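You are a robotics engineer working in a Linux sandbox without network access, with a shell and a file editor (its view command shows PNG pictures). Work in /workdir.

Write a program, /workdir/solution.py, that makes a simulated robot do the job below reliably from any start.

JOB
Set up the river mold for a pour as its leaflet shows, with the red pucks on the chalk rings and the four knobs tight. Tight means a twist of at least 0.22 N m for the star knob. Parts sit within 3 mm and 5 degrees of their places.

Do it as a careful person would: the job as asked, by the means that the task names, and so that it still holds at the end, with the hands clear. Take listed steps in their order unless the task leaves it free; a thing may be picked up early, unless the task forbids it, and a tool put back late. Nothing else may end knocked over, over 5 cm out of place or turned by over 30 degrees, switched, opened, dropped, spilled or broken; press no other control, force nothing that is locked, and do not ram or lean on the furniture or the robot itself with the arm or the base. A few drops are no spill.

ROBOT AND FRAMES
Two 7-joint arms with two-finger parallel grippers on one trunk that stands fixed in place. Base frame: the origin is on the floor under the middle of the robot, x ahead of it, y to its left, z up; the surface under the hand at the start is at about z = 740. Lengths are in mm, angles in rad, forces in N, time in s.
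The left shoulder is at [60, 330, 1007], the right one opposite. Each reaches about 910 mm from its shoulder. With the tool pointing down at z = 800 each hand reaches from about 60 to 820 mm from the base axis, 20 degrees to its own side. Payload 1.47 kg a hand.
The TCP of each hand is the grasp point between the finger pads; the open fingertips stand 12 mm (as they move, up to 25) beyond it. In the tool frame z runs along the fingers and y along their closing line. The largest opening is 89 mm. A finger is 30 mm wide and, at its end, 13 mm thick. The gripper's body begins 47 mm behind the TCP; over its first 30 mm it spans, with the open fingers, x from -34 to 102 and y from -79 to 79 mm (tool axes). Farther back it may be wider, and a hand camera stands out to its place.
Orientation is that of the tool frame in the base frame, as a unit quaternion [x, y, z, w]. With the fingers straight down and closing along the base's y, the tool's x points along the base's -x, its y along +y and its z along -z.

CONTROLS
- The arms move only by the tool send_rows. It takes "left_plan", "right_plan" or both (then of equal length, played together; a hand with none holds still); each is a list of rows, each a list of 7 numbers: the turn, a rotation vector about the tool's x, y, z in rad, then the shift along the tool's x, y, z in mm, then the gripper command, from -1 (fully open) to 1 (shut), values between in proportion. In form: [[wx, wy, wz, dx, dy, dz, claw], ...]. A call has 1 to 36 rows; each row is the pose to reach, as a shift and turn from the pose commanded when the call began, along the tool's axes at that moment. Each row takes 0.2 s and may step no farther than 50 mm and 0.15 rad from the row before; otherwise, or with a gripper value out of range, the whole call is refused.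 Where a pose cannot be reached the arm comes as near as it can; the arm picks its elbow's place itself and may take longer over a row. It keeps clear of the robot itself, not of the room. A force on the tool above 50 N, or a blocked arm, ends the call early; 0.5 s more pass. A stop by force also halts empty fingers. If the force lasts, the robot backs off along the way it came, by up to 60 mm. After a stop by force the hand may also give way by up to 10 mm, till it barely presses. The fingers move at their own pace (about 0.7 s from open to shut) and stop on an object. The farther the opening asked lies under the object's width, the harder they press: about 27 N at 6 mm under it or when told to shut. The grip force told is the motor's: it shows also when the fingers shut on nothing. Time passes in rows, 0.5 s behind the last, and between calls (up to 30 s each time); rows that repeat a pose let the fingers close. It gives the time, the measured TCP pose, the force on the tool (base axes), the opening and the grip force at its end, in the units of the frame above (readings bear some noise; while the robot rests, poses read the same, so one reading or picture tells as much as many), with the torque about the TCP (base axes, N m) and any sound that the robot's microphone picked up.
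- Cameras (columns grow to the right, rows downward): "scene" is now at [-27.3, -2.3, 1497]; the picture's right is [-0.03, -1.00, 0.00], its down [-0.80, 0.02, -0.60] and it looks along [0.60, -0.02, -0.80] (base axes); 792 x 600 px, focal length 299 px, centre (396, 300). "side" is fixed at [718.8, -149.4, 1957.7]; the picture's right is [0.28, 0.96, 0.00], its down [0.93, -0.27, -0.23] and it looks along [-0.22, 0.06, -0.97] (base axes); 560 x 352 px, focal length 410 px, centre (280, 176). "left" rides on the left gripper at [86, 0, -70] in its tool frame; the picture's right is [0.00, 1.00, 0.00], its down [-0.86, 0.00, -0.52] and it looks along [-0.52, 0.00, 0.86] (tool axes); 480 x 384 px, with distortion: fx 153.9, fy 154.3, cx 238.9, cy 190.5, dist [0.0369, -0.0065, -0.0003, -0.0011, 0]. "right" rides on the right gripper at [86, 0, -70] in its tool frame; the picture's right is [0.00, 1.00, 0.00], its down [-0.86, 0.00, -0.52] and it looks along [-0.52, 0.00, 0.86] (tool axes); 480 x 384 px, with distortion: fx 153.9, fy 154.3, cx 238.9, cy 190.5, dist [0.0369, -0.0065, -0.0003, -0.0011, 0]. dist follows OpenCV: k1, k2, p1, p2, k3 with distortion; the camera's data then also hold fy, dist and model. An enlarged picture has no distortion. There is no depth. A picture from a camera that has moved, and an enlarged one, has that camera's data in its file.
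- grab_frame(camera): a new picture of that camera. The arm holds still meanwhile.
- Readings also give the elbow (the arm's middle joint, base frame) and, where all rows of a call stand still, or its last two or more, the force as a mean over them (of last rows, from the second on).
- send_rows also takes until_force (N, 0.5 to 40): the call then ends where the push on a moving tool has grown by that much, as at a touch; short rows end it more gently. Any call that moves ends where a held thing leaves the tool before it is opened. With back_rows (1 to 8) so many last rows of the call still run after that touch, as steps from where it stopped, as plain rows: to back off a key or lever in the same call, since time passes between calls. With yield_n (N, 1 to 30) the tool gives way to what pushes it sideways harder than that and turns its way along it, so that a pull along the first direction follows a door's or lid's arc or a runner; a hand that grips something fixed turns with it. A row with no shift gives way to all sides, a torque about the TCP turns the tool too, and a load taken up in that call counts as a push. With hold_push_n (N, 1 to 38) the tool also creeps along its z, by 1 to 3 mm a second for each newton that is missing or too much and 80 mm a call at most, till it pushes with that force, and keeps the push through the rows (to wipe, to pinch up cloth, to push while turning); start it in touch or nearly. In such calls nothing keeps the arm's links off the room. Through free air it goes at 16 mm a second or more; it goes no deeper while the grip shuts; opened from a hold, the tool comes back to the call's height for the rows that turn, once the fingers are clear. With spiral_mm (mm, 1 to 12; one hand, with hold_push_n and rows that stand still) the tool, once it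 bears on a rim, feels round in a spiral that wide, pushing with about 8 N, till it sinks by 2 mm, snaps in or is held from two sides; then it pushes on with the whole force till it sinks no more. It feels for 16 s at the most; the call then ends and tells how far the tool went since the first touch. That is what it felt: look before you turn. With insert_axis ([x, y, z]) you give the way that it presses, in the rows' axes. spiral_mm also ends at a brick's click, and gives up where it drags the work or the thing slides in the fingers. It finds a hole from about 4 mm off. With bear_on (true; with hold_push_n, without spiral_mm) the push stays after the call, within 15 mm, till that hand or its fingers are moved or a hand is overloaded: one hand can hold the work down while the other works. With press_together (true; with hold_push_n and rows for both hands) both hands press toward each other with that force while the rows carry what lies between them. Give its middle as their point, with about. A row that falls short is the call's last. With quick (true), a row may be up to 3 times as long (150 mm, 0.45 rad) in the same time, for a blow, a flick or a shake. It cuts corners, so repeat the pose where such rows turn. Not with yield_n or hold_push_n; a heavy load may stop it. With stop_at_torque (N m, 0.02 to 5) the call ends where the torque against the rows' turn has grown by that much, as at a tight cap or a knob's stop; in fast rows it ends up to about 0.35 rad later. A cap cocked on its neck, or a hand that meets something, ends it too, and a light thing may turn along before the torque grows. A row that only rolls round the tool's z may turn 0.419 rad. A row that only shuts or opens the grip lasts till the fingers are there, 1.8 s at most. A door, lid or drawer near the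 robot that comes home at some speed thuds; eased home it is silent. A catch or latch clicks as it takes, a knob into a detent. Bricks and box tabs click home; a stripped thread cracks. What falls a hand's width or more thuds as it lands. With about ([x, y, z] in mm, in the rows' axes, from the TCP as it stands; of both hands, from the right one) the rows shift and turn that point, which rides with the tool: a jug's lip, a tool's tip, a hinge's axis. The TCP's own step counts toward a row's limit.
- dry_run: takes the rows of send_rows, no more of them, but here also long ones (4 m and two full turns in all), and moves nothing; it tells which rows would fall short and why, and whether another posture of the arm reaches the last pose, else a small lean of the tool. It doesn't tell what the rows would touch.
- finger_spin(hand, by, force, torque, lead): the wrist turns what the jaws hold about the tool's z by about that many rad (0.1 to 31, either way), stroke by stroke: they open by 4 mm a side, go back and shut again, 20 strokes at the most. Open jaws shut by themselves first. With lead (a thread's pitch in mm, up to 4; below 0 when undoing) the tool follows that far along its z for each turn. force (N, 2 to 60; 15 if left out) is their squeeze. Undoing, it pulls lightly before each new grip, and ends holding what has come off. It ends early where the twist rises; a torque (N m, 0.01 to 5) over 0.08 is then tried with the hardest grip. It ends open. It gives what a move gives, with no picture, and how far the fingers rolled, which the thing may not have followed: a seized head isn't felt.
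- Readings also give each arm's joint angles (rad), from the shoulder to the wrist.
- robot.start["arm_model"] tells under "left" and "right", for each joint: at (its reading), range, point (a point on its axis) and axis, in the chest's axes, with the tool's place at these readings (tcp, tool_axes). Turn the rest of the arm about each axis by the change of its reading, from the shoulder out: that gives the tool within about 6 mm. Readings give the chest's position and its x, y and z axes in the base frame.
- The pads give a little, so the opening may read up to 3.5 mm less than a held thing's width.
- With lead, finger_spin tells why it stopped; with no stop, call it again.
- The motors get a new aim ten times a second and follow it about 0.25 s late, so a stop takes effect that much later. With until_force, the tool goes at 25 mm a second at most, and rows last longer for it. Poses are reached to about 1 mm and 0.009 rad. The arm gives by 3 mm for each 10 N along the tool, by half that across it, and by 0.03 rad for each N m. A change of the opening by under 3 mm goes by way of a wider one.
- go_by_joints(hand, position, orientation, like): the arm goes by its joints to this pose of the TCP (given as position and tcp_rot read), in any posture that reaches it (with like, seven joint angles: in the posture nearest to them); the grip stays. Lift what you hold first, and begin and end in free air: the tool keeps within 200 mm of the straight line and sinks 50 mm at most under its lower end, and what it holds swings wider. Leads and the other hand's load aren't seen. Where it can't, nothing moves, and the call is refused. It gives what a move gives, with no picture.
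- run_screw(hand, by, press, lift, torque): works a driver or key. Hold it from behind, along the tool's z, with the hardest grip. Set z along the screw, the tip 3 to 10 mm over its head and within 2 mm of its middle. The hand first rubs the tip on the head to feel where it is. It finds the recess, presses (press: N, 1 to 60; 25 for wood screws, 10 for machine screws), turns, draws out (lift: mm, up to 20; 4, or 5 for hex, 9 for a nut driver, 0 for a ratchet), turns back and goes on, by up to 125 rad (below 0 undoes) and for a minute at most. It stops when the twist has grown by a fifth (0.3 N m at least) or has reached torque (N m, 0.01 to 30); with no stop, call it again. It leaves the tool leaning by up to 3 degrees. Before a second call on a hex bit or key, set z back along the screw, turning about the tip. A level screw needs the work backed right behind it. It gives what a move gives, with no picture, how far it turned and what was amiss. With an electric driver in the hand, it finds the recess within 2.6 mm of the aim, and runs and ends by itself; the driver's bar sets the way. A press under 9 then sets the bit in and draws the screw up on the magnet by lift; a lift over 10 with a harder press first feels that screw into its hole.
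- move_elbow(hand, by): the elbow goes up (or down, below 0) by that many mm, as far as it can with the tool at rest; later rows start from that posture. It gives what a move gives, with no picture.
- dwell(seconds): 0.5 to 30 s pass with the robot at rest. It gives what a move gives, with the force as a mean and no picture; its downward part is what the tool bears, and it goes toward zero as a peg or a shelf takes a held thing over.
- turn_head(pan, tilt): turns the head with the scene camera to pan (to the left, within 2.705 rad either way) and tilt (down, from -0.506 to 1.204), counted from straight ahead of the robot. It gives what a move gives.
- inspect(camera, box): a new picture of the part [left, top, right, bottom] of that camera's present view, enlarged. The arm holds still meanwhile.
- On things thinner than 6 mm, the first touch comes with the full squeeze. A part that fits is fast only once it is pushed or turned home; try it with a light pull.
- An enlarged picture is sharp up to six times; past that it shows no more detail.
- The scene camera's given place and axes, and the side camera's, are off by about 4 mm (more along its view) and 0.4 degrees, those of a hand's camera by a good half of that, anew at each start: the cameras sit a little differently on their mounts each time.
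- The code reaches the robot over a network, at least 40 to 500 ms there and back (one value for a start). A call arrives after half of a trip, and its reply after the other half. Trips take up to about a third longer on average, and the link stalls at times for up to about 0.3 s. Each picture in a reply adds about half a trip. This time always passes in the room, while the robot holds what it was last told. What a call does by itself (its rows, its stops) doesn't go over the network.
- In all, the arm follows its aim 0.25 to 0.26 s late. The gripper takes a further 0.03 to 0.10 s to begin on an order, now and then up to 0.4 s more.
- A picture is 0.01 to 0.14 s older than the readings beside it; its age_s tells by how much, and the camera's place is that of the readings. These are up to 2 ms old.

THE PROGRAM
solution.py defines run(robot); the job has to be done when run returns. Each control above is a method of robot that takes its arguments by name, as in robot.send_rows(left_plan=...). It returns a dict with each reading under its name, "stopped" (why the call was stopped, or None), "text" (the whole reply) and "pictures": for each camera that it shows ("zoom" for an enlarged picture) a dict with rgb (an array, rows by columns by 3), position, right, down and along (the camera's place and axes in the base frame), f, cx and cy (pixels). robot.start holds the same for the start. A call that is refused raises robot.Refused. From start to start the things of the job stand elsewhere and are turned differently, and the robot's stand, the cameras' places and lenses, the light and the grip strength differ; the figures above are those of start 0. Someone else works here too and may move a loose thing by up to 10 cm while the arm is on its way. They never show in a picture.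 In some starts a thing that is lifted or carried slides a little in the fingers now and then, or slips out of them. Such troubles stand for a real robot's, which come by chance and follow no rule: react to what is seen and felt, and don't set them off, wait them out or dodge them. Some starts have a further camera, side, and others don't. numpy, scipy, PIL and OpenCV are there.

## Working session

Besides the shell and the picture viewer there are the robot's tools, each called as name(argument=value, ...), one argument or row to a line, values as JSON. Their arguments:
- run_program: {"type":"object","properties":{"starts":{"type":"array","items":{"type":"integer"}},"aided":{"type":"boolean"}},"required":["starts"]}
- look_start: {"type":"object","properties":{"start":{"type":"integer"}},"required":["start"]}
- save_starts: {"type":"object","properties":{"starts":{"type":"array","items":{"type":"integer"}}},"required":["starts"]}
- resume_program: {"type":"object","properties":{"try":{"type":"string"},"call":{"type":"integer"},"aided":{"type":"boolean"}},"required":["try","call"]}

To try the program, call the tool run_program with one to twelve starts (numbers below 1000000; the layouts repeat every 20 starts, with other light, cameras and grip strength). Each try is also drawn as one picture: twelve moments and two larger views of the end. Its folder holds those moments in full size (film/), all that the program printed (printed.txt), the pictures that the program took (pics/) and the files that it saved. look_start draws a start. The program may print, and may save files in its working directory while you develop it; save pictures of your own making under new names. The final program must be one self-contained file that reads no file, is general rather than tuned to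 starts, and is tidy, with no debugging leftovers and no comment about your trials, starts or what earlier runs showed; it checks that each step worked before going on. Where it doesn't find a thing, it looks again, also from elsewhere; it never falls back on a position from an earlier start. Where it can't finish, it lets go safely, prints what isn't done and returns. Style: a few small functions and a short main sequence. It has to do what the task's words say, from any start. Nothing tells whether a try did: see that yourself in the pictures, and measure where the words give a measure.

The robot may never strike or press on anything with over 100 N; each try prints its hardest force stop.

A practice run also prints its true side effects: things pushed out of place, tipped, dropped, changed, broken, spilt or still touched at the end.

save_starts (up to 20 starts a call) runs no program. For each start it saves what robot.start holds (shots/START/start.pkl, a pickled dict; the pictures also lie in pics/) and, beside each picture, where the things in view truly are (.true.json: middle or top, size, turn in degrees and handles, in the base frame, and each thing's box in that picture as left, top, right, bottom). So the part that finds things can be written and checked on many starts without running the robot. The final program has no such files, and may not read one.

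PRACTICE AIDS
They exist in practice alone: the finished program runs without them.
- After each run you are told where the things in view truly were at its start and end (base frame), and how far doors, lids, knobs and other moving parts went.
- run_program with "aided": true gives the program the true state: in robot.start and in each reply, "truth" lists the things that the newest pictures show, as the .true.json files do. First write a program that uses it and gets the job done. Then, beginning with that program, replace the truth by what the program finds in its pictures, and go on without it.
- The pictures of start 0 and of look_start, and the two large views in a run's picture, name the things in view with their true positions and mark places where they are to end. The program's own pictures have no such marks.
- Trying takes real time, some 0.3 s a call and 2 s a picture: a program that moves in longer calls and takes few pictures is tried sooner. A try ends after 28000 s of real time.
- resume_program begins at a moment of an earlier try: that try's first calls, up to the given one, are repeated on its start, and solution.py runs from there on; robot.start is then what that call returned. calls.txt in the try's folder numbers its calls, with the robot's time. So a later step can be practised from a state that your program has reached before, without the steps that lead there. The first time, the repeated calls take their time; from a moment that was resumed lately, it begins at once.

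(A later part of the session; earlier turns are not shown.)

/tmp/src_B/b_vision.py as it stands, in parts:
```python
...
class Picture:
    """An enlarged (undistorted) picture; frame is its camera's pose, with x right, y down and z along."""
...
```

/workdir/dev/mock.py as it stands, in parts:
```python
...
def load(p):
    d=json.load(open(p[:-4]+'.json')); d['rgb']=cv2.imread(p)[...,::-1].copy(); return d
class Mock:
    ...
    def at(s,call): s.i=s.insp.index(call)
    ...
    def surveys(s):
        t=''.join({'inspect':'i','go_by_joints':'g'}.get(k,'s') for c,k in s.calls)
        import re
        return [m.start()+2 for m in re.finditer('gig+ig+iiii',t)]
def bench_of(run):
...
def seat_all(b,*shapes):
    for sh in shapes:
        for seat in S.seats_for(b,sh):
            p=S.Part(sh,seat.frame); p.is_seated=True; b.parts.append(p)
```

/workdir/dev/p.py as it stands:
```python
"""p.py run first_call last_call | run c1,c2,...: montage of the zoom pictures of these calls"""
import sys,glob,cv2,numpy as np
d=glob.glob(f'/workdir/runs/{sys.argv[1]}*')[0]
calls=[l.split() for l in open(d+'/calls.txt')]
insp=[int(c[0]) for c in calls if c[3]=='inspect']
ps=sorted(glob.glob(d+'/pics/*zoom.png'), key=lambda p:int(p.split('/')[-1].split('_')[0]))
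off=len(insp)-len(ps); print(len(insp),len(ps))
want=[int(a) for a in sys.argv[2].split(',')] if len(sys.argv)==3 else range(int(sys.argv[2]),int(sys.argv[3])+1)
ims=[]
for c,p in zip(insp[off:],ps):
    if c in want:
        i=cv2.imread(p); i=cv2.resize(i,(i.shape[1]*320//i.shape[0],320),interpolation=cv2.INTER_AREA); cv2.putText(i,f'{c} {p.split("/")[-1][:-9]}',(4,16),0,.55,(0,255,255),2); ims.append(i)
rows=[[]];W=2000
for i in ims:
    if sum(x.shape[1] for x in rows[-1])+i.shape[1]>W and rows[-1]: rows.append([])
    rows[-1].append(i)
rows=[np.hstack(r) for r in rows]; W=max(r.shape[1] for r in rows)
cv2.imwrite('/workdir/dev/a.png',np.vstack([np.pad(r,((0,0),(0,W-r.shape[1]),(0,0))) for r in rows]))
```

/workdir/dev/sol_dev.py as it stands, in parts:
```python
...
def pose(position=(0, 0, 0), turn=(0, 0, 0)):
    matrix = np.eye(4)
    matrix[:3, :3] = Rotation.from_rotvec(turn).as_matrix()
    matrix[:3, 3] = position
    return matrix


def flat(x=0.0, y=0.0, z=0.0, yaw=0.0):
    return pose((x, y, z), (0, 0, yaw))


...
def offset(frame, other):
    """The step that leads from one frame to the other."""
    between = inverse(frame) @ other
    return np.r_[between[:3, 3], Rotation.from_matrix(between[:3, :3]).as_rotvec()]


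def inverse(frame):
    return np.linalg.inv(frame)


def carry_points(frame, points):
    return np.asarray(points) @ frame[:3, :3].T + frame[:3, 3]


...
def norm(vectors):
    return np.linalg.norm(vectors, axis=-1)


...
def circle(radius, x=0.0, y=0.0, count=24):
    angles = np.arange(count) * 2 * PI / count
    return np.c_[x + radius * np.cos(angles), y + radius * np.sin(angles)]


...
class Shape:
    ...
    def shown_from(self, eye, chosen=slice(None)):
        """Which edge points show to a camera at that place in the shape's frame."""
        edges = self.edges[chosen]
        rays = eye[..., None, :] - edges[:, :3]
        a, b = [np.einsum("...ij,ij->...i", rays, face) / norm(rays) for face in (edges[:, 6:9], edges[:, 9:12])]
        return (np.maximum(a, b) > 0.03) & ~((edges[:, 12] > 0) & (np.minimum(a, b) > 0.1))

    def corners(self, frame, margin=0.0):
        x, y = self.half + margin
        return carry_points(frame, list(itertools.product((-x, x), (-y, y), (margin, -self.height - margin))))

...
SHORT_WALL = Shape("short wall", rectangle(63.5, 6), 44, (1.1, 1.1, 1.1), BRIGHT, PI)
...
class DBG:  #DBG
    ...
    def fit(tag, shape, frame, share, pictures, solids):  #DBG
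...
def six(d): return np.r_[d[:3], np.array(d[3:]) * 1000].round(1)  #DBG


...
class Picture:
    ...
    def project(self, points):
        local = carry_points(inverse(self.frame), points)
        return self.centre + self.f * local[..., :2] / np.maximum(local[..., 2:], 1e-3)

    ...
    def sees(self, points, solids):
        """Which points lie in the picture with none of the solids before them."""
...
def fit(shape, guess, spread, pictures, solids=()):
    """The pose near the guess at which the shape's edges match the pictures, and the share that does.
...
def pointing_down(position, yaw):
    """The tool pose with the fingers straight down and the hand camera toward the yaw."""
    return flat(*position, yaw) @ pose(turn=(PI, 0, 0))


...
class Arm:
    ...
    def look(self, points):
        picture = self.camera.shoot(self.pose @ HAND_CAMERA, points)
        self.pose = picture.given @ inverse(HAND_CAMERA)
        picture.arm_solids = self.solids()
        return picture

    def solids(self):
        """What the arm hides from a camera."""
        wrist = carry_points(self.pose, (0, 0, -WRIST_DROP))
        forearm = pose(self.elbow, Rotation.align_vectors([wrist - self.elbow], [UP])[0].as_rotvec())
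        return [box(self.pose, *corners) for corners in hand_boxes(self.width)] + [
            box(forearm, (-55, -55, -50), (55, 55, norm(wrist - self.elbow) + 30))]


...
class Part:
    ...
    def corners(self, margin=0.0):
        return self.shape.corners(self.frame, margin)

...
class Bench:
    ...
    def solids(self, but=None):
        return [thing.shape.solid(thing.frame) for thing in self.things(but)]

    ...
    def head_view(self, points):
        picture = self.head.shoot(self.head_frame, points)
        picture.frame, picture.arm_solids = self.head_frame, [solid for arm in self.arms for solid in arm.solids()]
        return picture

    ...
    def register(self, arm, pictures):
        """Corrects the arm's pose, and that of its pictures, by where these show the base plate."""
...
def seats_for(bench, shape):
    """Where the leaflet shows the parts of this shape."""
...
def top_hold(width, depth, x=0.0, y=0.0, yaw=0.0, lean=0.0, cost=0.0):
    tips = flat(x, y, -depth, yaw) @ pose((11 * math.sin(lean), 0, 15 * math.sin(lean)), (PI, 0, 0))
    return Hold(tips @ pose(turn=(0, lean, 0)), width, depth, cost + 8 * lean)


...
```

View /workdir/dev/a.png

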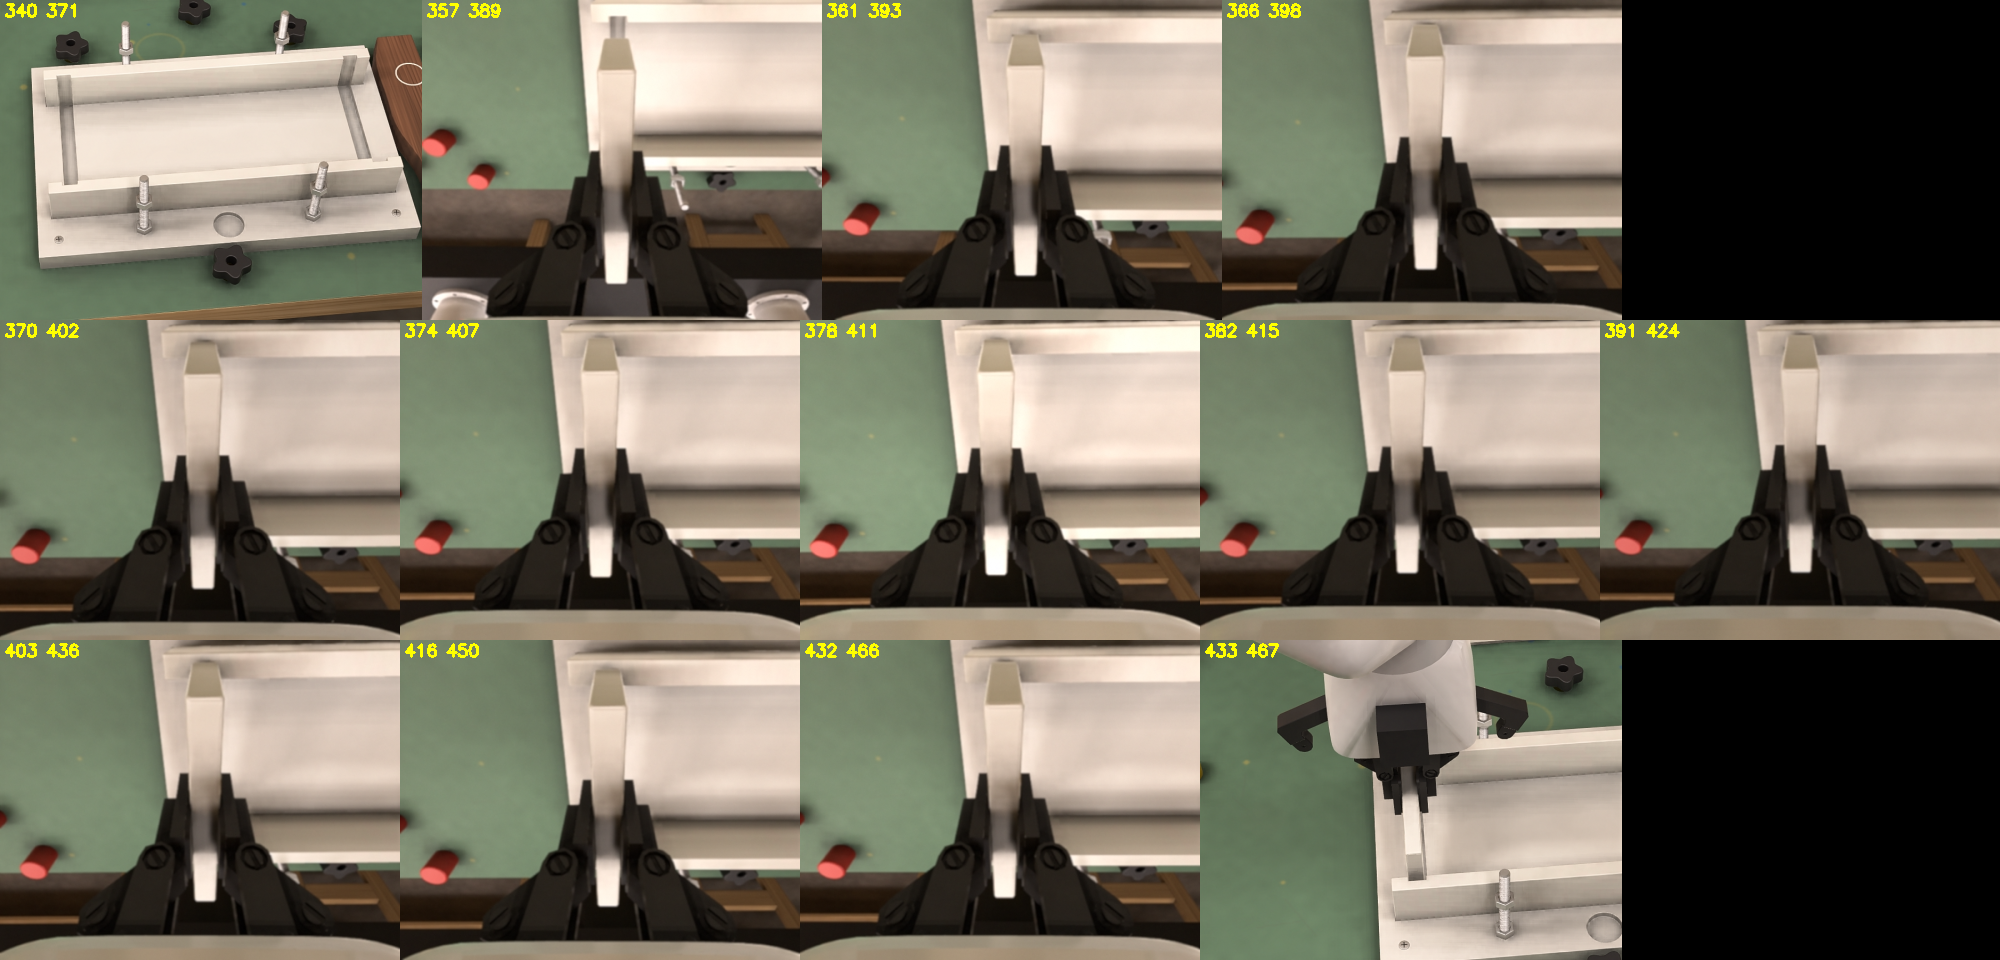

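```bash
cd /workdir && cat /tmp/slab3.txt; cat > dev/sw1.py <<'E'
from mock import *
run=sys.argv[1]; side=int(sys.argv[2]); ysign=int(sys.argv[3]); calls=[int(c) for c in sys.argv[4].split(',')]
r,b=bench_of(run)
seat_all(b,S.LONG_WALL)
seat=S.seats_for(b,S.SHORT_WALL)[0 if ysign>0 else 1].frame
part=S.Part(S.SHORT_WALL,seat); b.parts.append(part)
arm=b.arms[side]; arm.width=11; arm.opening=0
ims=[]
for c in calls:
    r.at(c)
    pics=[arm.look(b.plate.corners(8)),arm.look(part.corners(14))]
    b.register(arm,pics); pics=[pics[1],b.head_view(part.corners(14))]
    tip=S.carry_points(S.inverse(seat)@arm.pose,(0,0,25))
    fits=[]
    for dx in (-6,-3,0,3,6):
      for dz in (24,18,12):
        g=seat@S.flat(dx,tip[1],tip[2]+dz)
        f,sh=S.fit(S.SHORT_WALL,g,(2,1.5,2,.0007,.04,.02),pics,b.solids(part)); fits.append((sh,f))
    fits.sort(key=lambda e:-e[0])
    print(c,'tip',tip.round(1),'tool lean',arm.pose[:3,2].round(3)); seen=[]
    for sh,f in fits:
        o=S.six(S.offset(seat,f))
        if all(np.abs(o[:3]-s).max()>1 for s in seen) and len(seen)<3: seen.append(o[:3]); print('    ',round(sh,2),o)
    f=fits[0][1]; row=[]
    for p in pics:
        k=2
        im=cv2.resize(np.clip((p.image-.3)*270,0,255).astype(np.uint8)[...,::-1],None,fx=k,fy=k,interpolation=cv2.INTER_CUBIC)
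        keep=S.SHORT_WALL.shown_from(S.carry_points(S.inverse(f),p.frame[:3,3]))&p.sees(S.carry_points(f,S.SHORT_WALL.points),b.solids(part))
        u=p.project(S.carry_points(f,S.SHORT_WALL.points[keep]))*k
        for q in u: cv2.circle(im,(int(q[0]*16-8),int(q[1]*16-8)),20,(255,0,255),-1,cv2.LINE_AA,4)
        lo=np.maximum(u.min(0)-60,0).astype(int); hi=(u.max(0)+60).astype(int)
        im=im[lo[1]:hi[1],lo[0]:hi[0]]
        ims.append(cv2.resize(im,(im.shape[1]*900//im.shape[0],900)))
cv2.imwrite('/workdir/dev/a.png',np.hstack(ims[:6]))
E
cd dev && python3 sw1.py 035_start127 0 1 365,390,415,431,360,377
```

```text
365 tip [ 5.5 -0.1 13. ] tool lean [ 0.07 -0.   -1.  ]
     0.78 [ 1.6 -0.2 37.  -0.   3.   2.1]
     0.68 [  0.9  -0.2  32.1  -0.  -23.2   2.1]
     0.67 [  4.9  -0.1  35.4   0.  -39.    1.9]
390 tip [ 5.7 -1.1 13.6] tool lean [ 0.09  0.01 -1.  ]
     0.65 [-0.1 -0.8 34.6  0.  -1.  -5.1]
     0.62 [  1.1  -1.   38.7  -0.  -15.3  -7.1]
     0.55 [-2.1 -0.4 27.  -0.   6.4 -0.2]
415 tip [ 3.  -0.2 13.8] tool lean [ 0.07 -0.   -1.  ]
     0.76 [ -2.   -0.1  36.7  -0.  -37.4   0.2]
     0.72 [ -1.9  -0.1  38.1  -0.  -22.3   0.5]
     0.62 [  0.2   0.2  32.7  -0.  -23.5   4.9]
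431 tip [ 4.8  2.4 10.1] tool lean [ 0.06  0.   -1.  ]
     0.71 [ -1.7   1.5  34.   -0.  -24.5  15.1]
     0.59 [ -5.2   1.   22.3  -0.  -28.3   4.8]
     0.57 [-4.2  1.1 27.7 -0.  -2.1  8.7]
360 tip [ 1.7 -0.1 20.9] tool lean [ 0.04  0.   -1.  ]
     0.66 [  0.4  -0.1  46.8  -0.  -35.9  11.1]
     0.63 [-1.4 -0.2 44.7 -0.  23.3  8.1]
     0.56 [-1.6 -0.2 43.1 -0.   8.7  7. ]
377 tip [ 3.4  0.2 10.7] tool lean [ 0.1  -0.   -0.99]
     0.68 [ -1.5   0.2  34.9  -0.  -26.4  -6.1]
     0.56 [-4.5  1.2 24.1  0.   5.5 -5.6]
     0.52 [ 1.2  0.9 29.9  0.  -4.7 -9.7]
```

View /workdir/dev/a.png

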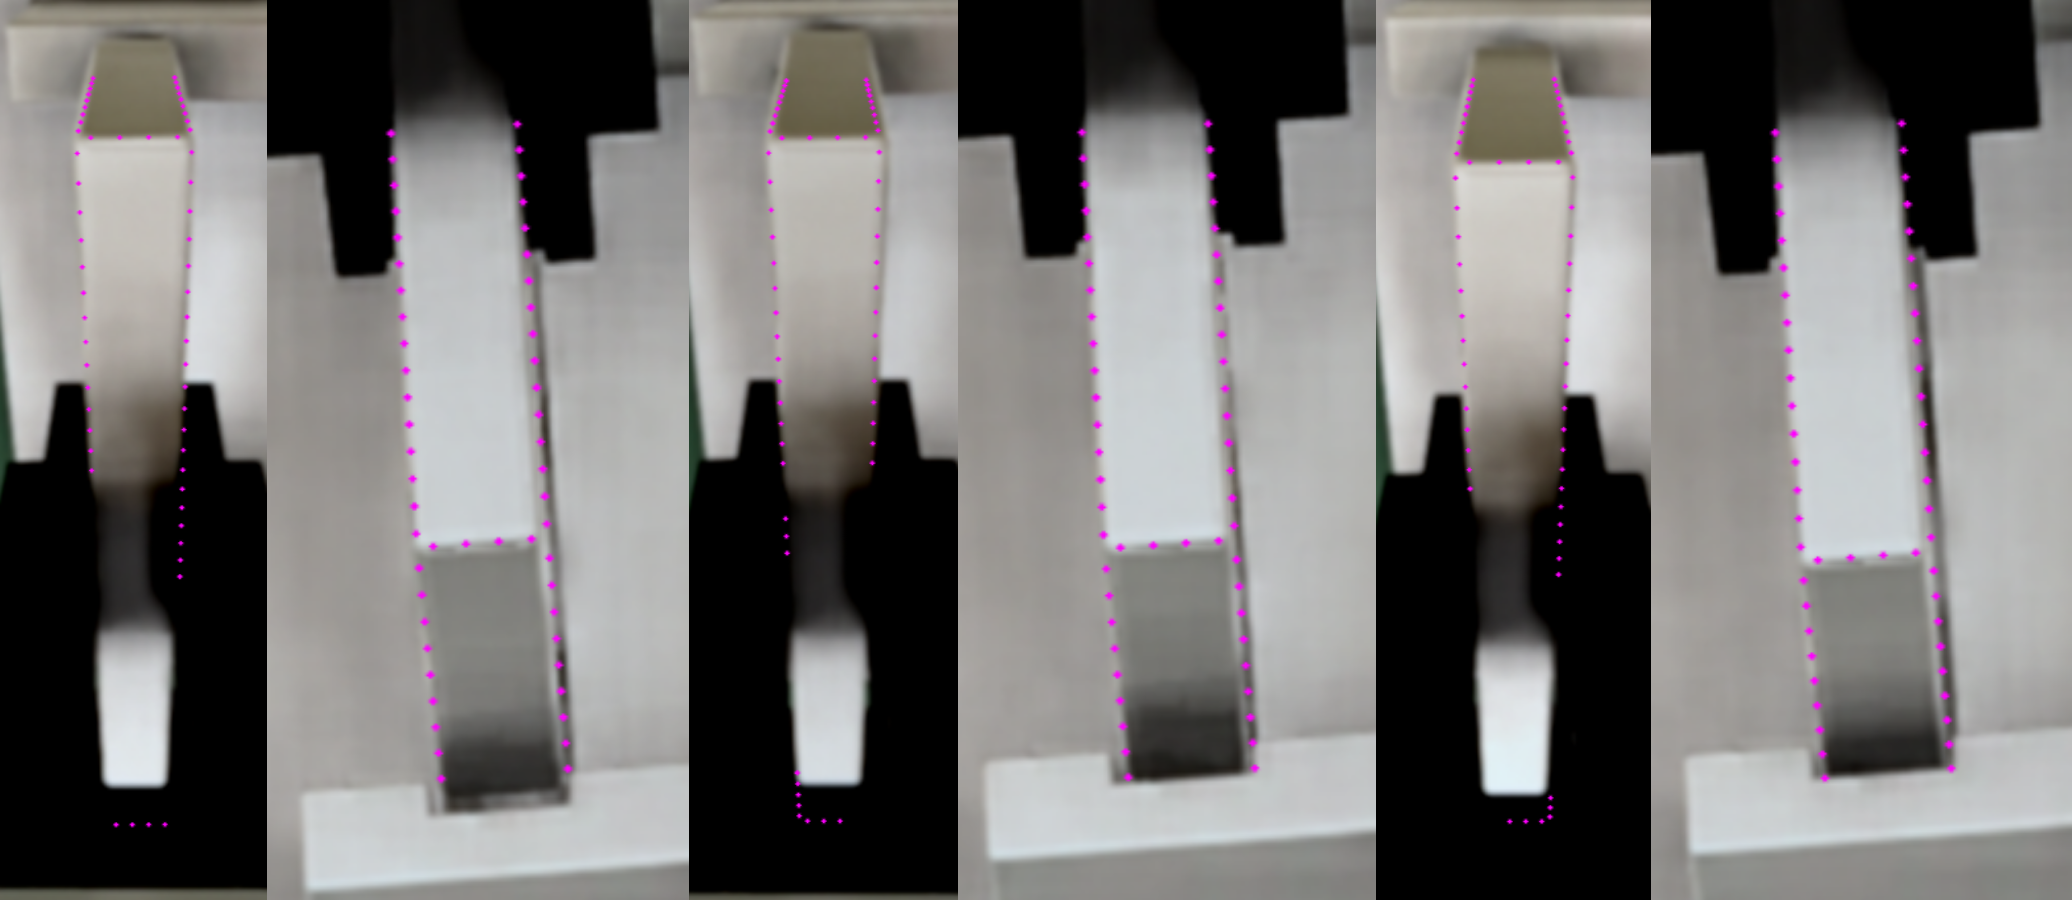

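```bash
cd /workdir/dev && sed -i 's/for dx in (-6,-3,0,3,6):/for dx,pt in [(a,b_) for a in (-4,0,4) for b_ in (-.18,-.12,-.06,0,.06)]:/; s/for dz in (24,18,12):/for dz in (24,18):/; s/g=seat@S.flat(dx,tip\[1\],tip\[2\]+dz)/g=seat@S.flat(dx,tip[1],tip[2]+dz)@S.pose(turn=(0,pt,0))/' sw1.py && python3 sw1.py 035_start127 0 1 356,360,365,390; cat /tmp/slab3.txt
```

```text
356 tip [-0.5 -0.  86.9] tool lean [ 0.  0. -1.]
     0.6 [ -1.4   0.3 110.8   0.   -5.5   1. ]
     0.54 [ -2.9   0.3 107.9   0.   23.5   1.4]
     0.54 [ -3.4   0.3 109.2  -0.   -1.4   1.1]
360 tip [ 1.7 -0.1 20.9] tool lean [ 0.04  0.   -1.  ]
     0.68 [ -0.5  -0.   42.8  -0.7 -56.4  11.2]
     0.65 [ -0.6  -0.   45.7  -0.7 -68.1  11.5]
     0.63 [-1.4 -0.2 44.2 -0.  12.1  8.3]
365 tip [ 5.5 -0.1 13. ] tool lean [ 0.07 -0.   -1.  ]
     0.78 [ 1.6 -0.2 37.  -0.   2.1  2.1]
     0.76 [  2.7  -0.   38.3  -0.1 -42.    5.3]
     0.69 [  0.9  -0.2  32.4  -0.1 -27.3   1.5]
390 tip [ 5.7 -1.1 13.6] tool lean [ 0.09  0.01 -1.  ]
     0.69 [   2.8   -1.    37.8    0.5 -114.9   -9.2]
     0.62 [  0.9  -1.   38.4  -0.  -14.2  -7.1]
     0.59 [  0.4  -0.8  35.3   1.  -98.5 -16.7]
035_start120 [515.05 -79.43] #291 0.83[ 0.8 -0.3  0.1] 0.78[-0.7  0.7 -0.1] | #521 0.70[ 0.8 -0.3  0.2] 0.64[-0.7  0.3  0.5]
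035_start121 [514.28  20.98] #296 0.61[-1.2 -0.2  1.3] 0.56[ 1.  -0.2 -0.6]
035_start122 [464.05 -29.29] #322 0.75[ 1.4 -0.3  0.3] 0.74[-0.2  0.1  0.6] | #340 0.75[ 1.4 -0.3  0.4] 0.73[-0.2  0.1  0.6]
```

View /workdir/dev/a.png

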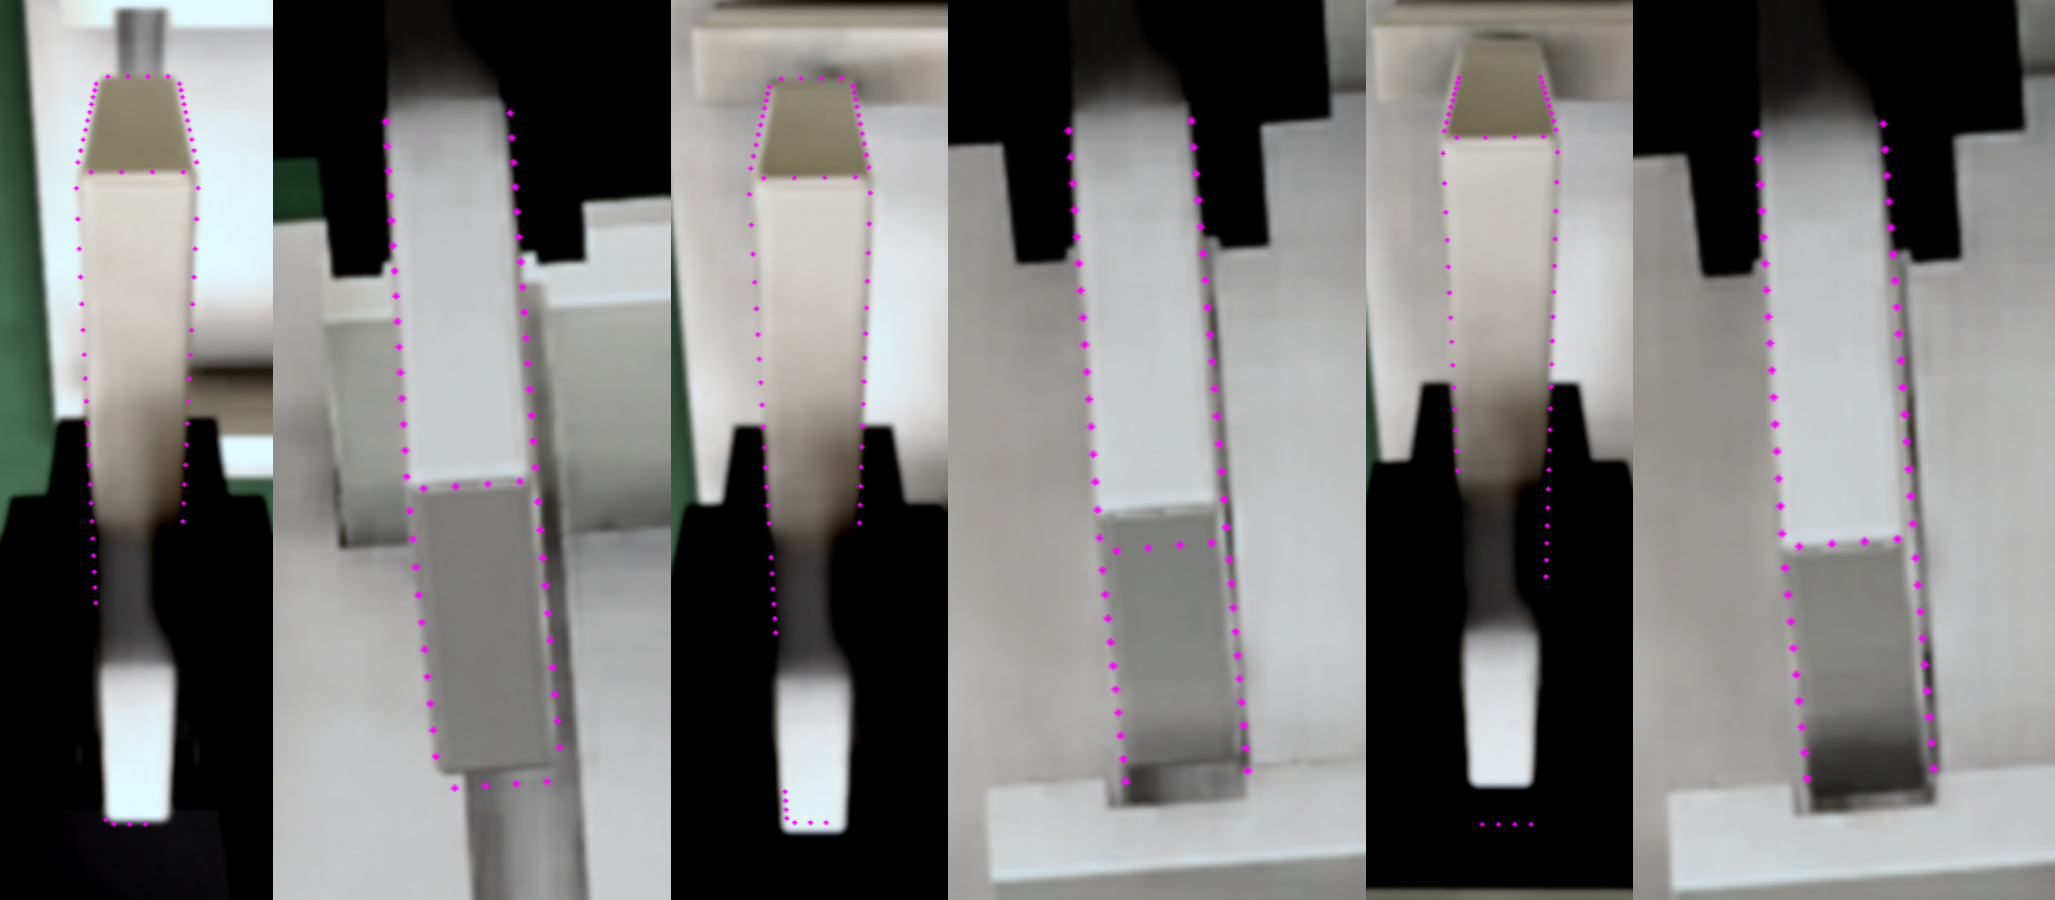

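```bash
cd /workdir/dev && sed -n 50,66p ../src/b_vision.py >/dev/null; grep -n "def best_step" -A22 ../src/b_vision.py; cat > sw2.py <<'E'
"""collects the first looks at held walls: /tmp/mock/held.pkl"""
from mock import *
import re
cases=[]
for run in sorted(os.path.basename(d) for d in glob.glob('/workdir/runs/035*')):
    if not os.path.exists(f'/tmp/mock/{run}.pkl'): continue
    r,b=bench_of(run)
    t=''.join({'inspect':'i','go_by_joints':'g'}.get(k,'s') for c,k in r.calls)
    end=r.surveys()[-1]; n=0
    for m in re.finditer('sisisssss(g+)iiisiiis',t):
        c=m.end(1)+1
        d=load(r.ps[c]); tool=S.Picture(d).given@S.inverse(S.HAND_CAMERA)
        loc=S.carry_points(S.inverse(b.mold),tool[:3,3])
        if abs(abs(loc[1])-136)<3 and abs(loc[0])<3: shape=S.SHORT_WALL
        else: continue
        b.parts=[]; seat_all(b,S.LONG_WALL)
        part=S.Part(shape,b.mold); b.parts.append(part)
        best=None
        for arm in b.arms:
            r.at(c); p=arm.look(b.plate.corners(8))
            f,sh=S.fit(S.PLATE,b.mold,(2,2,2,.005,.005,.005),[p],b.solids(b.plate)[:-1])
            e=S.norm(S.offset(b.mold,f)*[1,1,1,200,200,200])
            if best is None or e<best[0]: best=(e,arm)
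        arm=best[1]
        for a in b.arms: a.pose=S.pointing_down((250,560*a.sign,1000),0)
        arm.width=11; arm.opening=0
        for cc in (c,c+4):
            r.at(cc); pics=[arm.look(b.plate.corners(8))]
            part.frame=arm.pose@S.inverse(S.top_hold(12,24).tool)
            pics.append(arm.look(part.corners(14))); b.register(arm,pics); pics=[pics[1],b.head_view(part.corners(14))]
            cases.append(dict(run=run,call=cc,first=cc==c,arm=arm.side,e=best[0],tool=arm.pose.copy(),pics=pics,solids=b.solids(part)))
            print(run,cc,arm.side,round(best[0],1),arm.pose[:3,2].round(3),flush=True)
pickle.dump(cases,open('/tmp/mock/held.pkl','wb'))
E
sleep 420; cat /tmp/slab3.txt
```

```text
72:def best_step(slopes, strength, spread):
73-    """The step within the spread that puts the most edge points on edges, searched coarse to fine."""
74-    best, width = np.zeros(6), 2.0 * spread
75-    gain = np.sqrt((slopes ** 2).mean(axis=0))
76-    rows, middle = np.arange(len(slopes)), strength.shape[1] // 2
77-    for _ in range(3):
78-        axes = np.argsort(-width * gain)[:3]
79-        counts = np.zeros(6, int)
80-        counts[axes] = np.minimum(np.ceil(width * gain)[axes], 7)
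81-        pitch = width / np.maximum(counts, 1)
82-        steps = best + np.array(list(itertools.product(*[range(-n, n + 1) for n in counts]))) * pitch
83-        soft = strength.copy()
84-        tolerance = max(1, round(0.7 * (pitch * gain).max()))
85-        for _ in range(tolerance):
86-            beside = np.maximum(np.roll(soft, 1, axis=1), np.roll(soft, -1, axis=1))
87-            soft = np.maximum(soft, beside * 0.6 ** (1 / tolerance))
88-        columns = np.clip(np.rint(steps @ slopes.T).astype(int) + middle, 0, 2 * middle)
89-        score = soft[rows, columns].mean(axis=1) - 0.004 * ((steps / spread) ** 2).sum(axis=1)
90-        best, width = steps[score.argmax()], np.where(counts > 0, 1.5 * pitch, width)
91-        if (width * gain).max() < 2:
92-            break
93-    return best
94-
035_start120 [515.05 -79.43] #291 0.83[ 0.8 -0.3  0.1] 0.78[-0.7  0.7 -0.1] | #521 0.70[ 0.8 -0.3  0.2] 0.64[-0.7  0.3  0.5]
035_start121 [514.28  20.98] #296 0.61[-1.2 -0.2  1.3] 0.56[ 1.  -0.2 -0.6]
035_start122 [464.05 -29.29] #322 0.75[ 1.4 -0.3  0.3] 0.74[-0.2  0.1  0.6] | #340 0.75[ 1.4 -0.3  0.4] 0.73[-0.2  0.1  0.6]
035_start123 [465.2  -79.81] #304 0.81[ 0.7 -0.2  0.8] 0.76[ 0.5 -0.1 -0.2] | #507 0.68[ 0.7 -0.3  0.4] 0.64[ 0.4 -0.2 -0.1]
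035_start124 [513.9  -30.03] #272 0.76[ 1.  -0.1 -1.4] 0.69[ 1.3 -0.2 -0.1] | #503 0.64[ 1.1 -0.2 -0.8] 0.60[ 1.3 -0.2  0.4]
035_start125 [465.47 -79.86] #257 0.76[ 0.3  1.8 10.3] 0.67[-0.8  0.1  0.4] | #515 0.63[ 0.3  1.8 10.5] 0.55[-0.8 -0.   0.8]
035_start126 [ 515.32 -179.56] #296 0.82[-1.   0.8  2.9] 0.74[1.  0.2 0.2] | #398 0.75[-1.   0.7  2.1] 0.67[ 1.   0.1 -1. ]
035_start127 [ 564.63 -129.13] #1023 0.78[-0.3  0.2  2.4] 0.74[0.3 0.2 0.2] | #1078 0.79[-0.3  0.2  1.9] 0.67[ 0.3  0.  -1. ]
035_start128 [414.88 -29.92] #321 0.83[ 1.1 -0.3  0.1] 0.80[ 1.2 -0.1  0.5] | #511 0.68[ 1.1 -0.4 -0.1] 0.65[ 1.1 -0.2  0.1]
035_start129 [ 565.31 -130.13] #368 0.77[ 0.3 -0.2  0.5] 0.73[0.7 0.  0.3] | #570 0.67[ 0.3 -0.4  1.5] 0.61[ 0.8 -0.2  0.9]
035_start130 [514.41 -29.72] #460 0.67[ 0.1 -0.4  0.1] 0.59[-0.6  0.9  2. ]
035_start131 [464.61  19.83] #398 0.71[ 0.8 -0.3  0.7] 0.71[-0.8 -0.2 -0.9] | #576 0.62[ 0.4 -0.3  0.9] 0.62[-0.7 -0.2  0.6]
```

```bash
cd /workdir/dev && python3 sw2.py > /tmp/sw2.txt; cat /tmp/sw2.txt | awk '{printf "%s | ", $0; if (NR%3==0) print ""}'; cat > sw3.py <<'E'
from mock import *
import copy
cases=pickle.load(open('/tmp/mock/held.pkl','rb'))
def weighted(n):
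    sh=copy.copy(S.SHORT_WALL); e=sh.edges
    ends=e[np.abs(e[:,4])>0.9]
    sh.edges=np.vstack([e]+[ends]*n); sh.points,sh.ways=sh.edges[:,:3],sh.edges[:,3:6]
    return sh
def meas(shape,c,play):
    anchor=c['tool']@S.inverse(S.top_hold(12,24).tool); tool=S.top_hold(12,24).tool
    variants=[tool@S.pose(turn=(0,a,0))@S.inverse(tool) for a in (-.24,-.12,.12,.24)] if play>1 else []
    closing=np.abs(c['tool'][:3,1]@anchor[:3,:3]); fits=[]
    for pl,v in [(play,S.flat()),(5,S.flat()),*[(3,v) for v in variants]]:
        turns=0.0007,*np.maximum(closing[1:],0.4)*pl/shape.half[0]
        g=anchor@v; f,sh=S.fit(shape,g,(pl,pl,pl,*turns),c['pics'],c['solids'])
        fits.append((f,sh,sh-0.008*S.norm(S.offset(g,f)[:3])-0.03*bool(fits)))
    i=max(range(len(fits)),key=lambda i:fits[i][2])
    return S.six(S.offset(anchor,fits[i][0]))[[0,2,4]],fits[i][1],i
if __name__=='__main__':
    shapes=[weighted(n) for n in (0,2,5)]
    for c in cases:
        print(c['run'][-3:],c['call'],c['tool'][0,2].round(2),' | '.join('{} {:.2f} {}'.format(*meas(s,c,2 if c['first'] else 1)) for s in shapes),flush=True)
E
python3 sw3.py
```

```text
035_start120 126 left 1.0 [ 0.  0. -1.] | 035_start120 130 left 1.0 [-0.01 -0.   -1.  ] | 035_start121 179 left 1.2 [-0.  0. -1.] | 
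035_start121 183 left 1.2 [-0.01  0.   -1.  ] | 035_start122 115 left 0.6 [-0.  0. -1.] | 035_start122 119 left 0.6 [ 0.  0. -1.] | 
035_start123 117 left 2.1 [ 0.  0. -1.] | 035_start123 121 left 2.1 [-0.01 -0.   -1.  ] | 035_start123 148 left 1.5 [ 0. -0. -1.] | 
035_start123 152 left 1.5 [ 0.02  0.   -1.  ] | 035_start124 116 left 1.6 [ 0. -0. -1.] | 035_start124 120 left 1.6 [ 0.01 -0.   -1.  ] | 
035_start124 147 left 2.1 [-0. -0. -1.] | 035_start124 151 left 2.1 [-0. -0. -1.] | 035_start125 108 left 2.2 [-0.  0. -1.] | 
035_start125 112 left 2.2 [ 0.01 -0.   -1.  ] | 035_start125 141 right 2.9 [ 0.  0. -1.] | 035_start125 145 right 2.9 [ 0.01  0.   -1.  ] | 
035_start126 121 left 1.5 [-0.  0. -1.] | 035_start126 125 left 1.5 [ 0.01  0.   -1.  ] | 035_start126 192 right 1.0 [-0. -0. -1.] | 
035_start126 196 right 1.0 [-0.01 -0.   -1.  ] | 035_start127 235 left 1.6 [ 0.   -0.01 -1.  ] | 035_start127 239 left 1.6 [ 0.07  0.01 -1.  ] | 
035_start127 356 left 1.1 [ 0.  0. -1.] | 035_start127 360 left 1.1 [ 0.04  0.   -1.  ] | 035_start127 506 left 0.9 [ 0.  0. -1.] | 
035_start127 510 left 0.9 [-0.   -0.01 -1.  ] | 035_start127 816 right 1.7 [ 0.  0. -1.] | 035_start127 820 right 1.7 [-0. -0. -1.] | 
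035_start128 147 left 0.8 [ 0.  0. -1.] | 035_start128 151 left 0.8 [ 0.02  0.   -1.  ] | 035_start129 121 left 1.4 [-0. -0. -1.] | 
035_start129 125 left 1.4 [ 0.03  0.01 -1.  ] | 035_start129 252 right 2.0 [-0. -0. -1.] | 035_start129 256 right 2.0 [ 0.01 -0.   -1.  ] | 
035_start130 247 left 0.4 [-0.  0. -1.] | 035_start130 251 left 0.4 [ 0.   -0.01 -1.  ] | 035_start130 337 left 0.7 [-0. -0. -1.] | 
035_start130 341 left 0.7 [ 0.01 -0.   -1.  ] | 035_start131 178 left 1.9 [-0. -0. -1.] | 035_start131 182 left 1.9 [-0. -0. -1.] | 
035_start131 269 left 0.6 [ 0. -0. -1.] | 035_start131 273 left 0.6 [-0.02  0.   -1.  ] | 120 126 0.0 [-2.5  0.  42.3] 0.62 0 | [-2.3 -2.   1.5] 0.66 0 | [-2.4 -2.2  2.4] 0.68 1
120 130 -0.02 [-1.8 -0.7  1.4] 0.64 0 | [-3.3 -3.6 22.9] 0.69 1 | [-3.2 -3.6 22.8] 0.69 1
121 179 -0.0 [ -0.4  -1.1 -13.6] 0.64 1 | [ -0.3  -1.  -15.8] 0.63 0 | [ -0.3  -0.9 -17. ] 0.64 0
121 183 -0.01 [-0.6 -0.8  3.6] 0.64 0 | [-0.7 -1.4 -6.4] 0.65 0 | [-0.8 -1.5 -6.7] 0.67 0
122 115 -0.0 [ 0.7  0.8 -5.1] 0.66 0 | [  1.    1.1 -15.5] 0.65 0 | [  0.9   1.1 -14.6] 0.64 0
122 119 0.0 [ 0.4  0.3 -1.5] 0.62 0 | [ 0.7  0.7 -5.8] 0.63 0 | [ 0.6  0.5 -4. ] 0.69 1
123 117 0.0 [-0.9  0.5  7.9] 0.61 0 | [ -0.4  -0.4 -20.2] 0.59 1 | [ -0.5  -0.4 -19.2] 0.60 0
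123 121 -0.01 [-0.8 -0.1 -1.5] 0.63 0 | [ -1.1  -1.1 -10.3] 0.71 1 | [ -1.1  -1.1 -10.5] 0.72 0
123 148 0.0 [-0.3  3.3 25.5] 0.61 0 | [0.8 1.5 3. ] 0.67 1 | [  1.7   3.1 -15. ] 0.63 1
123 152 0.02 [ 1.   1.8 -0.5] 0.59 1 | [-0.5  1.1 -0.1] 0.59 0 | [-0.5  1.1 -0.8] 0.59 0
124 116 0.0 [ 0.4  0.8 11.3] 0.60 0 | [ 0.   1.1 -4.4] 0.59 1 | [  1.4   2.5 -24.5] 0.58 0
124 120 0.01 [-0.1  0.8 -6.5] 0.76 1 | [-0.1  0.9 -6.8] 0.78 0 | [-0.1  0.7 -5.8] 0.75 0
124 147 -0.0 [-0.   0.  48.8] 0.71 3 | [-0.6  1.  24.7] 0.72 3 | [ 0.5 -1.2 -5.6] 0.68 0
124 151 -0.0 [ 0.1 -0.1  7.7] 0.60 0 | [ 1.6 -0.6 -6.9] 0.68 0 | [ 1.6 -0.5 -8.1] 0.69 0
125 108 -0.0 [-1.3 -0.7 15.1] 0.67 0 | [-1.4 -1.8 -0.2] 0.72 0 | [-1.4 -1.9  0.2] 0.74 1
125 112 0.01 [-1.  -0.5  3.6] 0.66 0 | [-1.4 -1.7 -1.3] 0.74 0 | [-1.4 -1.8 -0.2] 0.74 0
125 141 0.0 [ -1.    3.1 -15.6] 0.49 0 | [-1.6  2.5  4.9] 0.56 0 | [-1.6  2.5  5.2] 0.57 0
125 145 0.01 [-2.1 -0.3 -5.8] 0.71 0 | [-2.2 -0.3 -6.3] 0.74 0 | [-2.2 -0.3 -6.6] 0.75 0
126 121 -0.0 [-3.4  0.1 37.4] 0.54 0 | [-2.8 -0.9 -8.2] 0.57 0 | [-2.8 -0.9 -8.6] 0.57 0
126 125 0.01 [-2.7 -2.9 24.7] 0.57 1 | [ -2.5  -0.5 -12.3] 0.65 1 | [ -2.4  -0.4 -12.3] 0.60 0
126 192 -0.0 [  0.8   2.2 -10.4] 0.57 1 | [0.9 2.8 0.4] 0.60 0 | [  1.3   2.9 -18.4] 0.63 1
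126 196 -0.01 [0.7 1.6 1.2] 0.60 0 | [  1.4   3.  -15.7] 0.66 1 | [  1.4   3.  -16.3] 0.67 1
127 235 0.0 [ 0.6  2.  38.5] 0.52 0 | [1.1 0.9 1.9] 0.67 0 | [1.  0.8 1.2] 0.61 1
127 239 0.07 [ 0.3  2.4 74.7] 0.60 1 | [1.  0.8 6.3] 0.61 0 | [1.1 1.1 3.1] 0.64 0
127 356 0.0 [-1.  -0.5 -4.2] 0.67 0 | [-1.  -0.5 -4.5] 0.64 1 | [ -0.2   1.  -21.1] 0.60 0
127 360 0.04 [-0.7  0.1 -7.8] 0.70 0 | [-0.7  0.2 -9.7] 0.64 1 | [ -0.7   0.2 -10. ] 0.65 1
127 506 0.0 [-1.6 -1.6  1.3] 0.69 0 | [-1.6 -1.7  2.8] 0.71 1 | [-1.6 -1.7  2.8] 0.73 1
127 510 -0.0 [-1.1 -0.6 -4.2] 0.69 0 | [-1.  -0.5 -6.9] 0.62 0 | [-1.1 -0.6 -6.6] 0.66 0
127 816 0.0 [ 2.1 -2.6  0.6] 0.67 1 | [ 2.3 -2.1 -3.3] 0.68 0 | [ 2.4 -2.  -4.6] 0.70 0
127 820 -0.0 [  1.9  -1.6 -10.9] 0.60 0 | [ 2.2 -1.9 -6. ] 0.68 0 | [ 2.2 -1.9 -5.5] 0.70 0
128 147 0.0 [-0.1 -0.7 15.5] 0.58 0 | [  0.8  -0.2 -22.4] 0.63 1 | [  0.8  -0.2 -22.6] 0.63 0
128 151 0.02 [  0.5  -0.7 -16.6] 0.58 1 | [  0.5  -0.7 -16.5] 0.61 0 | [  0.5  -0.7 -17. ] 0.62 0
129 121 -0.0 [ 1.  -0.7 25.5] 0.57 0 | [  0.    1.3 229. ] 0.63 2 | [ -0.    1.2 230.3] 0.66 2
129 125 0.03 [ 0.  -1.6  4.6] 0.62 1 | [ 1.1 -1.9 17.4] 0.62 1 | [ 1.9 -0.2 -3.4] 0.73 0
129 252 -0.0 [-1.2  2.3  6.1] 0.63 0 | [-1.1  2.5  4.9] 0.61 0 | [-1.2  2.4  6.8] 0.65 0
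129 256 0.01 [-1.7 -0.1 -7.2] 0.62 0 | [-1.8 -0.  -7.8] 0.64 0 | [-1.8 -0.1 -6.9] 0.65 0
130 247 -0.0 [-0.6  0.5 -0.9] 0.63 0 | [  0.1   1.7 -16.3] 0.64 1 | [  0.1   1.7 -16.6] 0.64 1
130 251 0.0 [-0.6  0.4  1.4] 0.63 0 | [-0.3  1.  -3.6] 0.67 0 | [-0.4  0.9 -2. ] 0.66 0
130 337 -0.0 [  2.5   2.8 -16. ] 0.62 1 | [  2.6   3.1 -19.8] 0.62 0 | [  2.6   3.1 -20.1] 0.65 0
130 341 0.01 [ 2.1  2.3 -9.8] 0.67 1 | [ 1.9  1.8 -2.4] 0.69 0 | [ 2.   2.  -4.3] 0.71 0
131 178 -0.0 [  0.4   2.  -11. ] 0.67 0 | [  0.7   2.6 -20.8] 0.70 0 | [  0.7   2.6 -20.2] 0.69 0
131 182 -0.0 [  0.5   2.4 -12.5] 0.68 1 | [0.7 1.3 4.7] 0.68 0 | [0.7 1.3 4.7] 0.65 0
131 269 0.0 [0.5 1.1 2.9] 0.57 0 | [ -0.1   2.1 -14.8] 0.70 0 | [-0.5  2.8 13.9] 0.72 1
131 273 -0.02 [0.1 1.  0.4] 0.66 0 | [ -0.3   1.8 -13.3] 0.75 1 | [ -0.3   1.8 -14.4] 0.78 1
```

```bash
cd /workdir && python3 dev/p.py 035_start126 352,354,361,365,370,374,378,383,387,388,396,398,400,403,406,410,412,416,418
```

```text
422 422
```

View /workdir/dev/a.png

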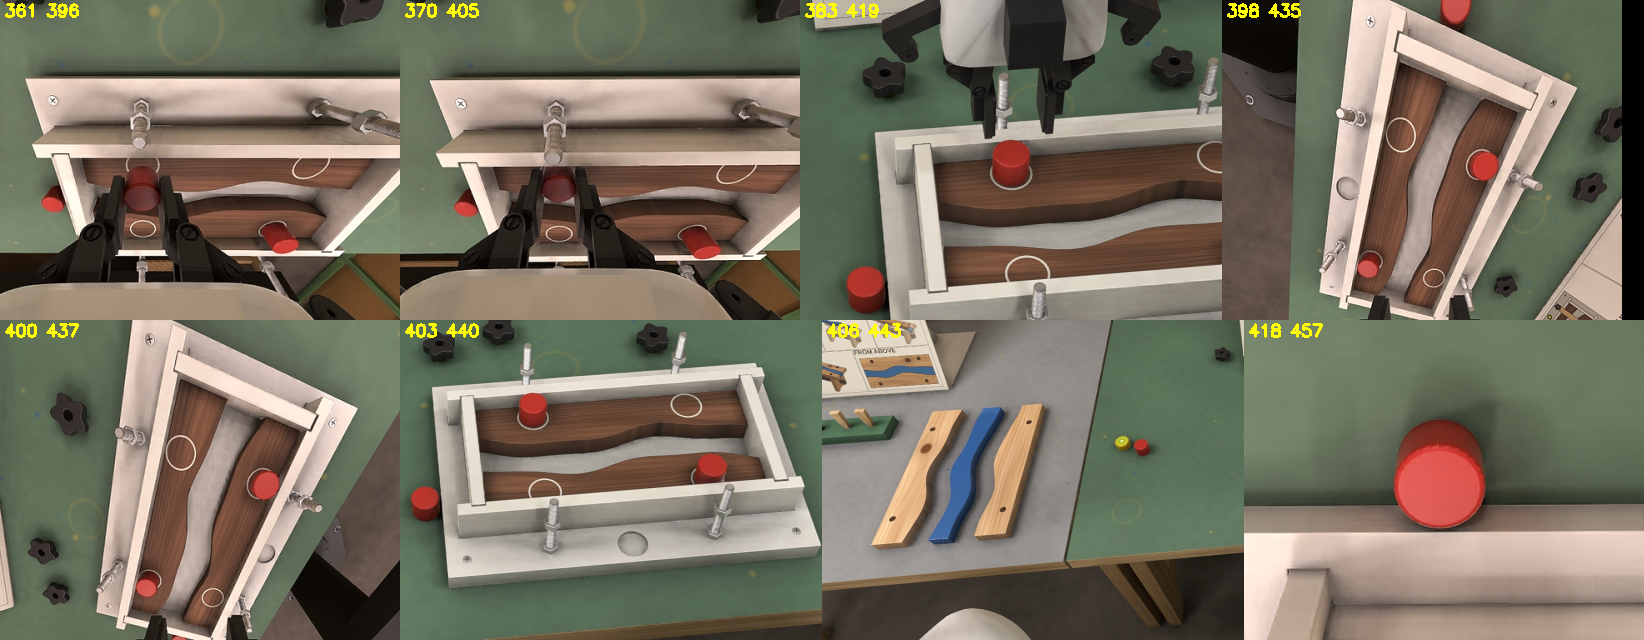

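```bash
cd /workdir && python3 dev/p.py 035_start126 495,497,506,510,515,516,520,521,522,530,532,535,541,543,546,551,553,562
```

```text
422 422
```

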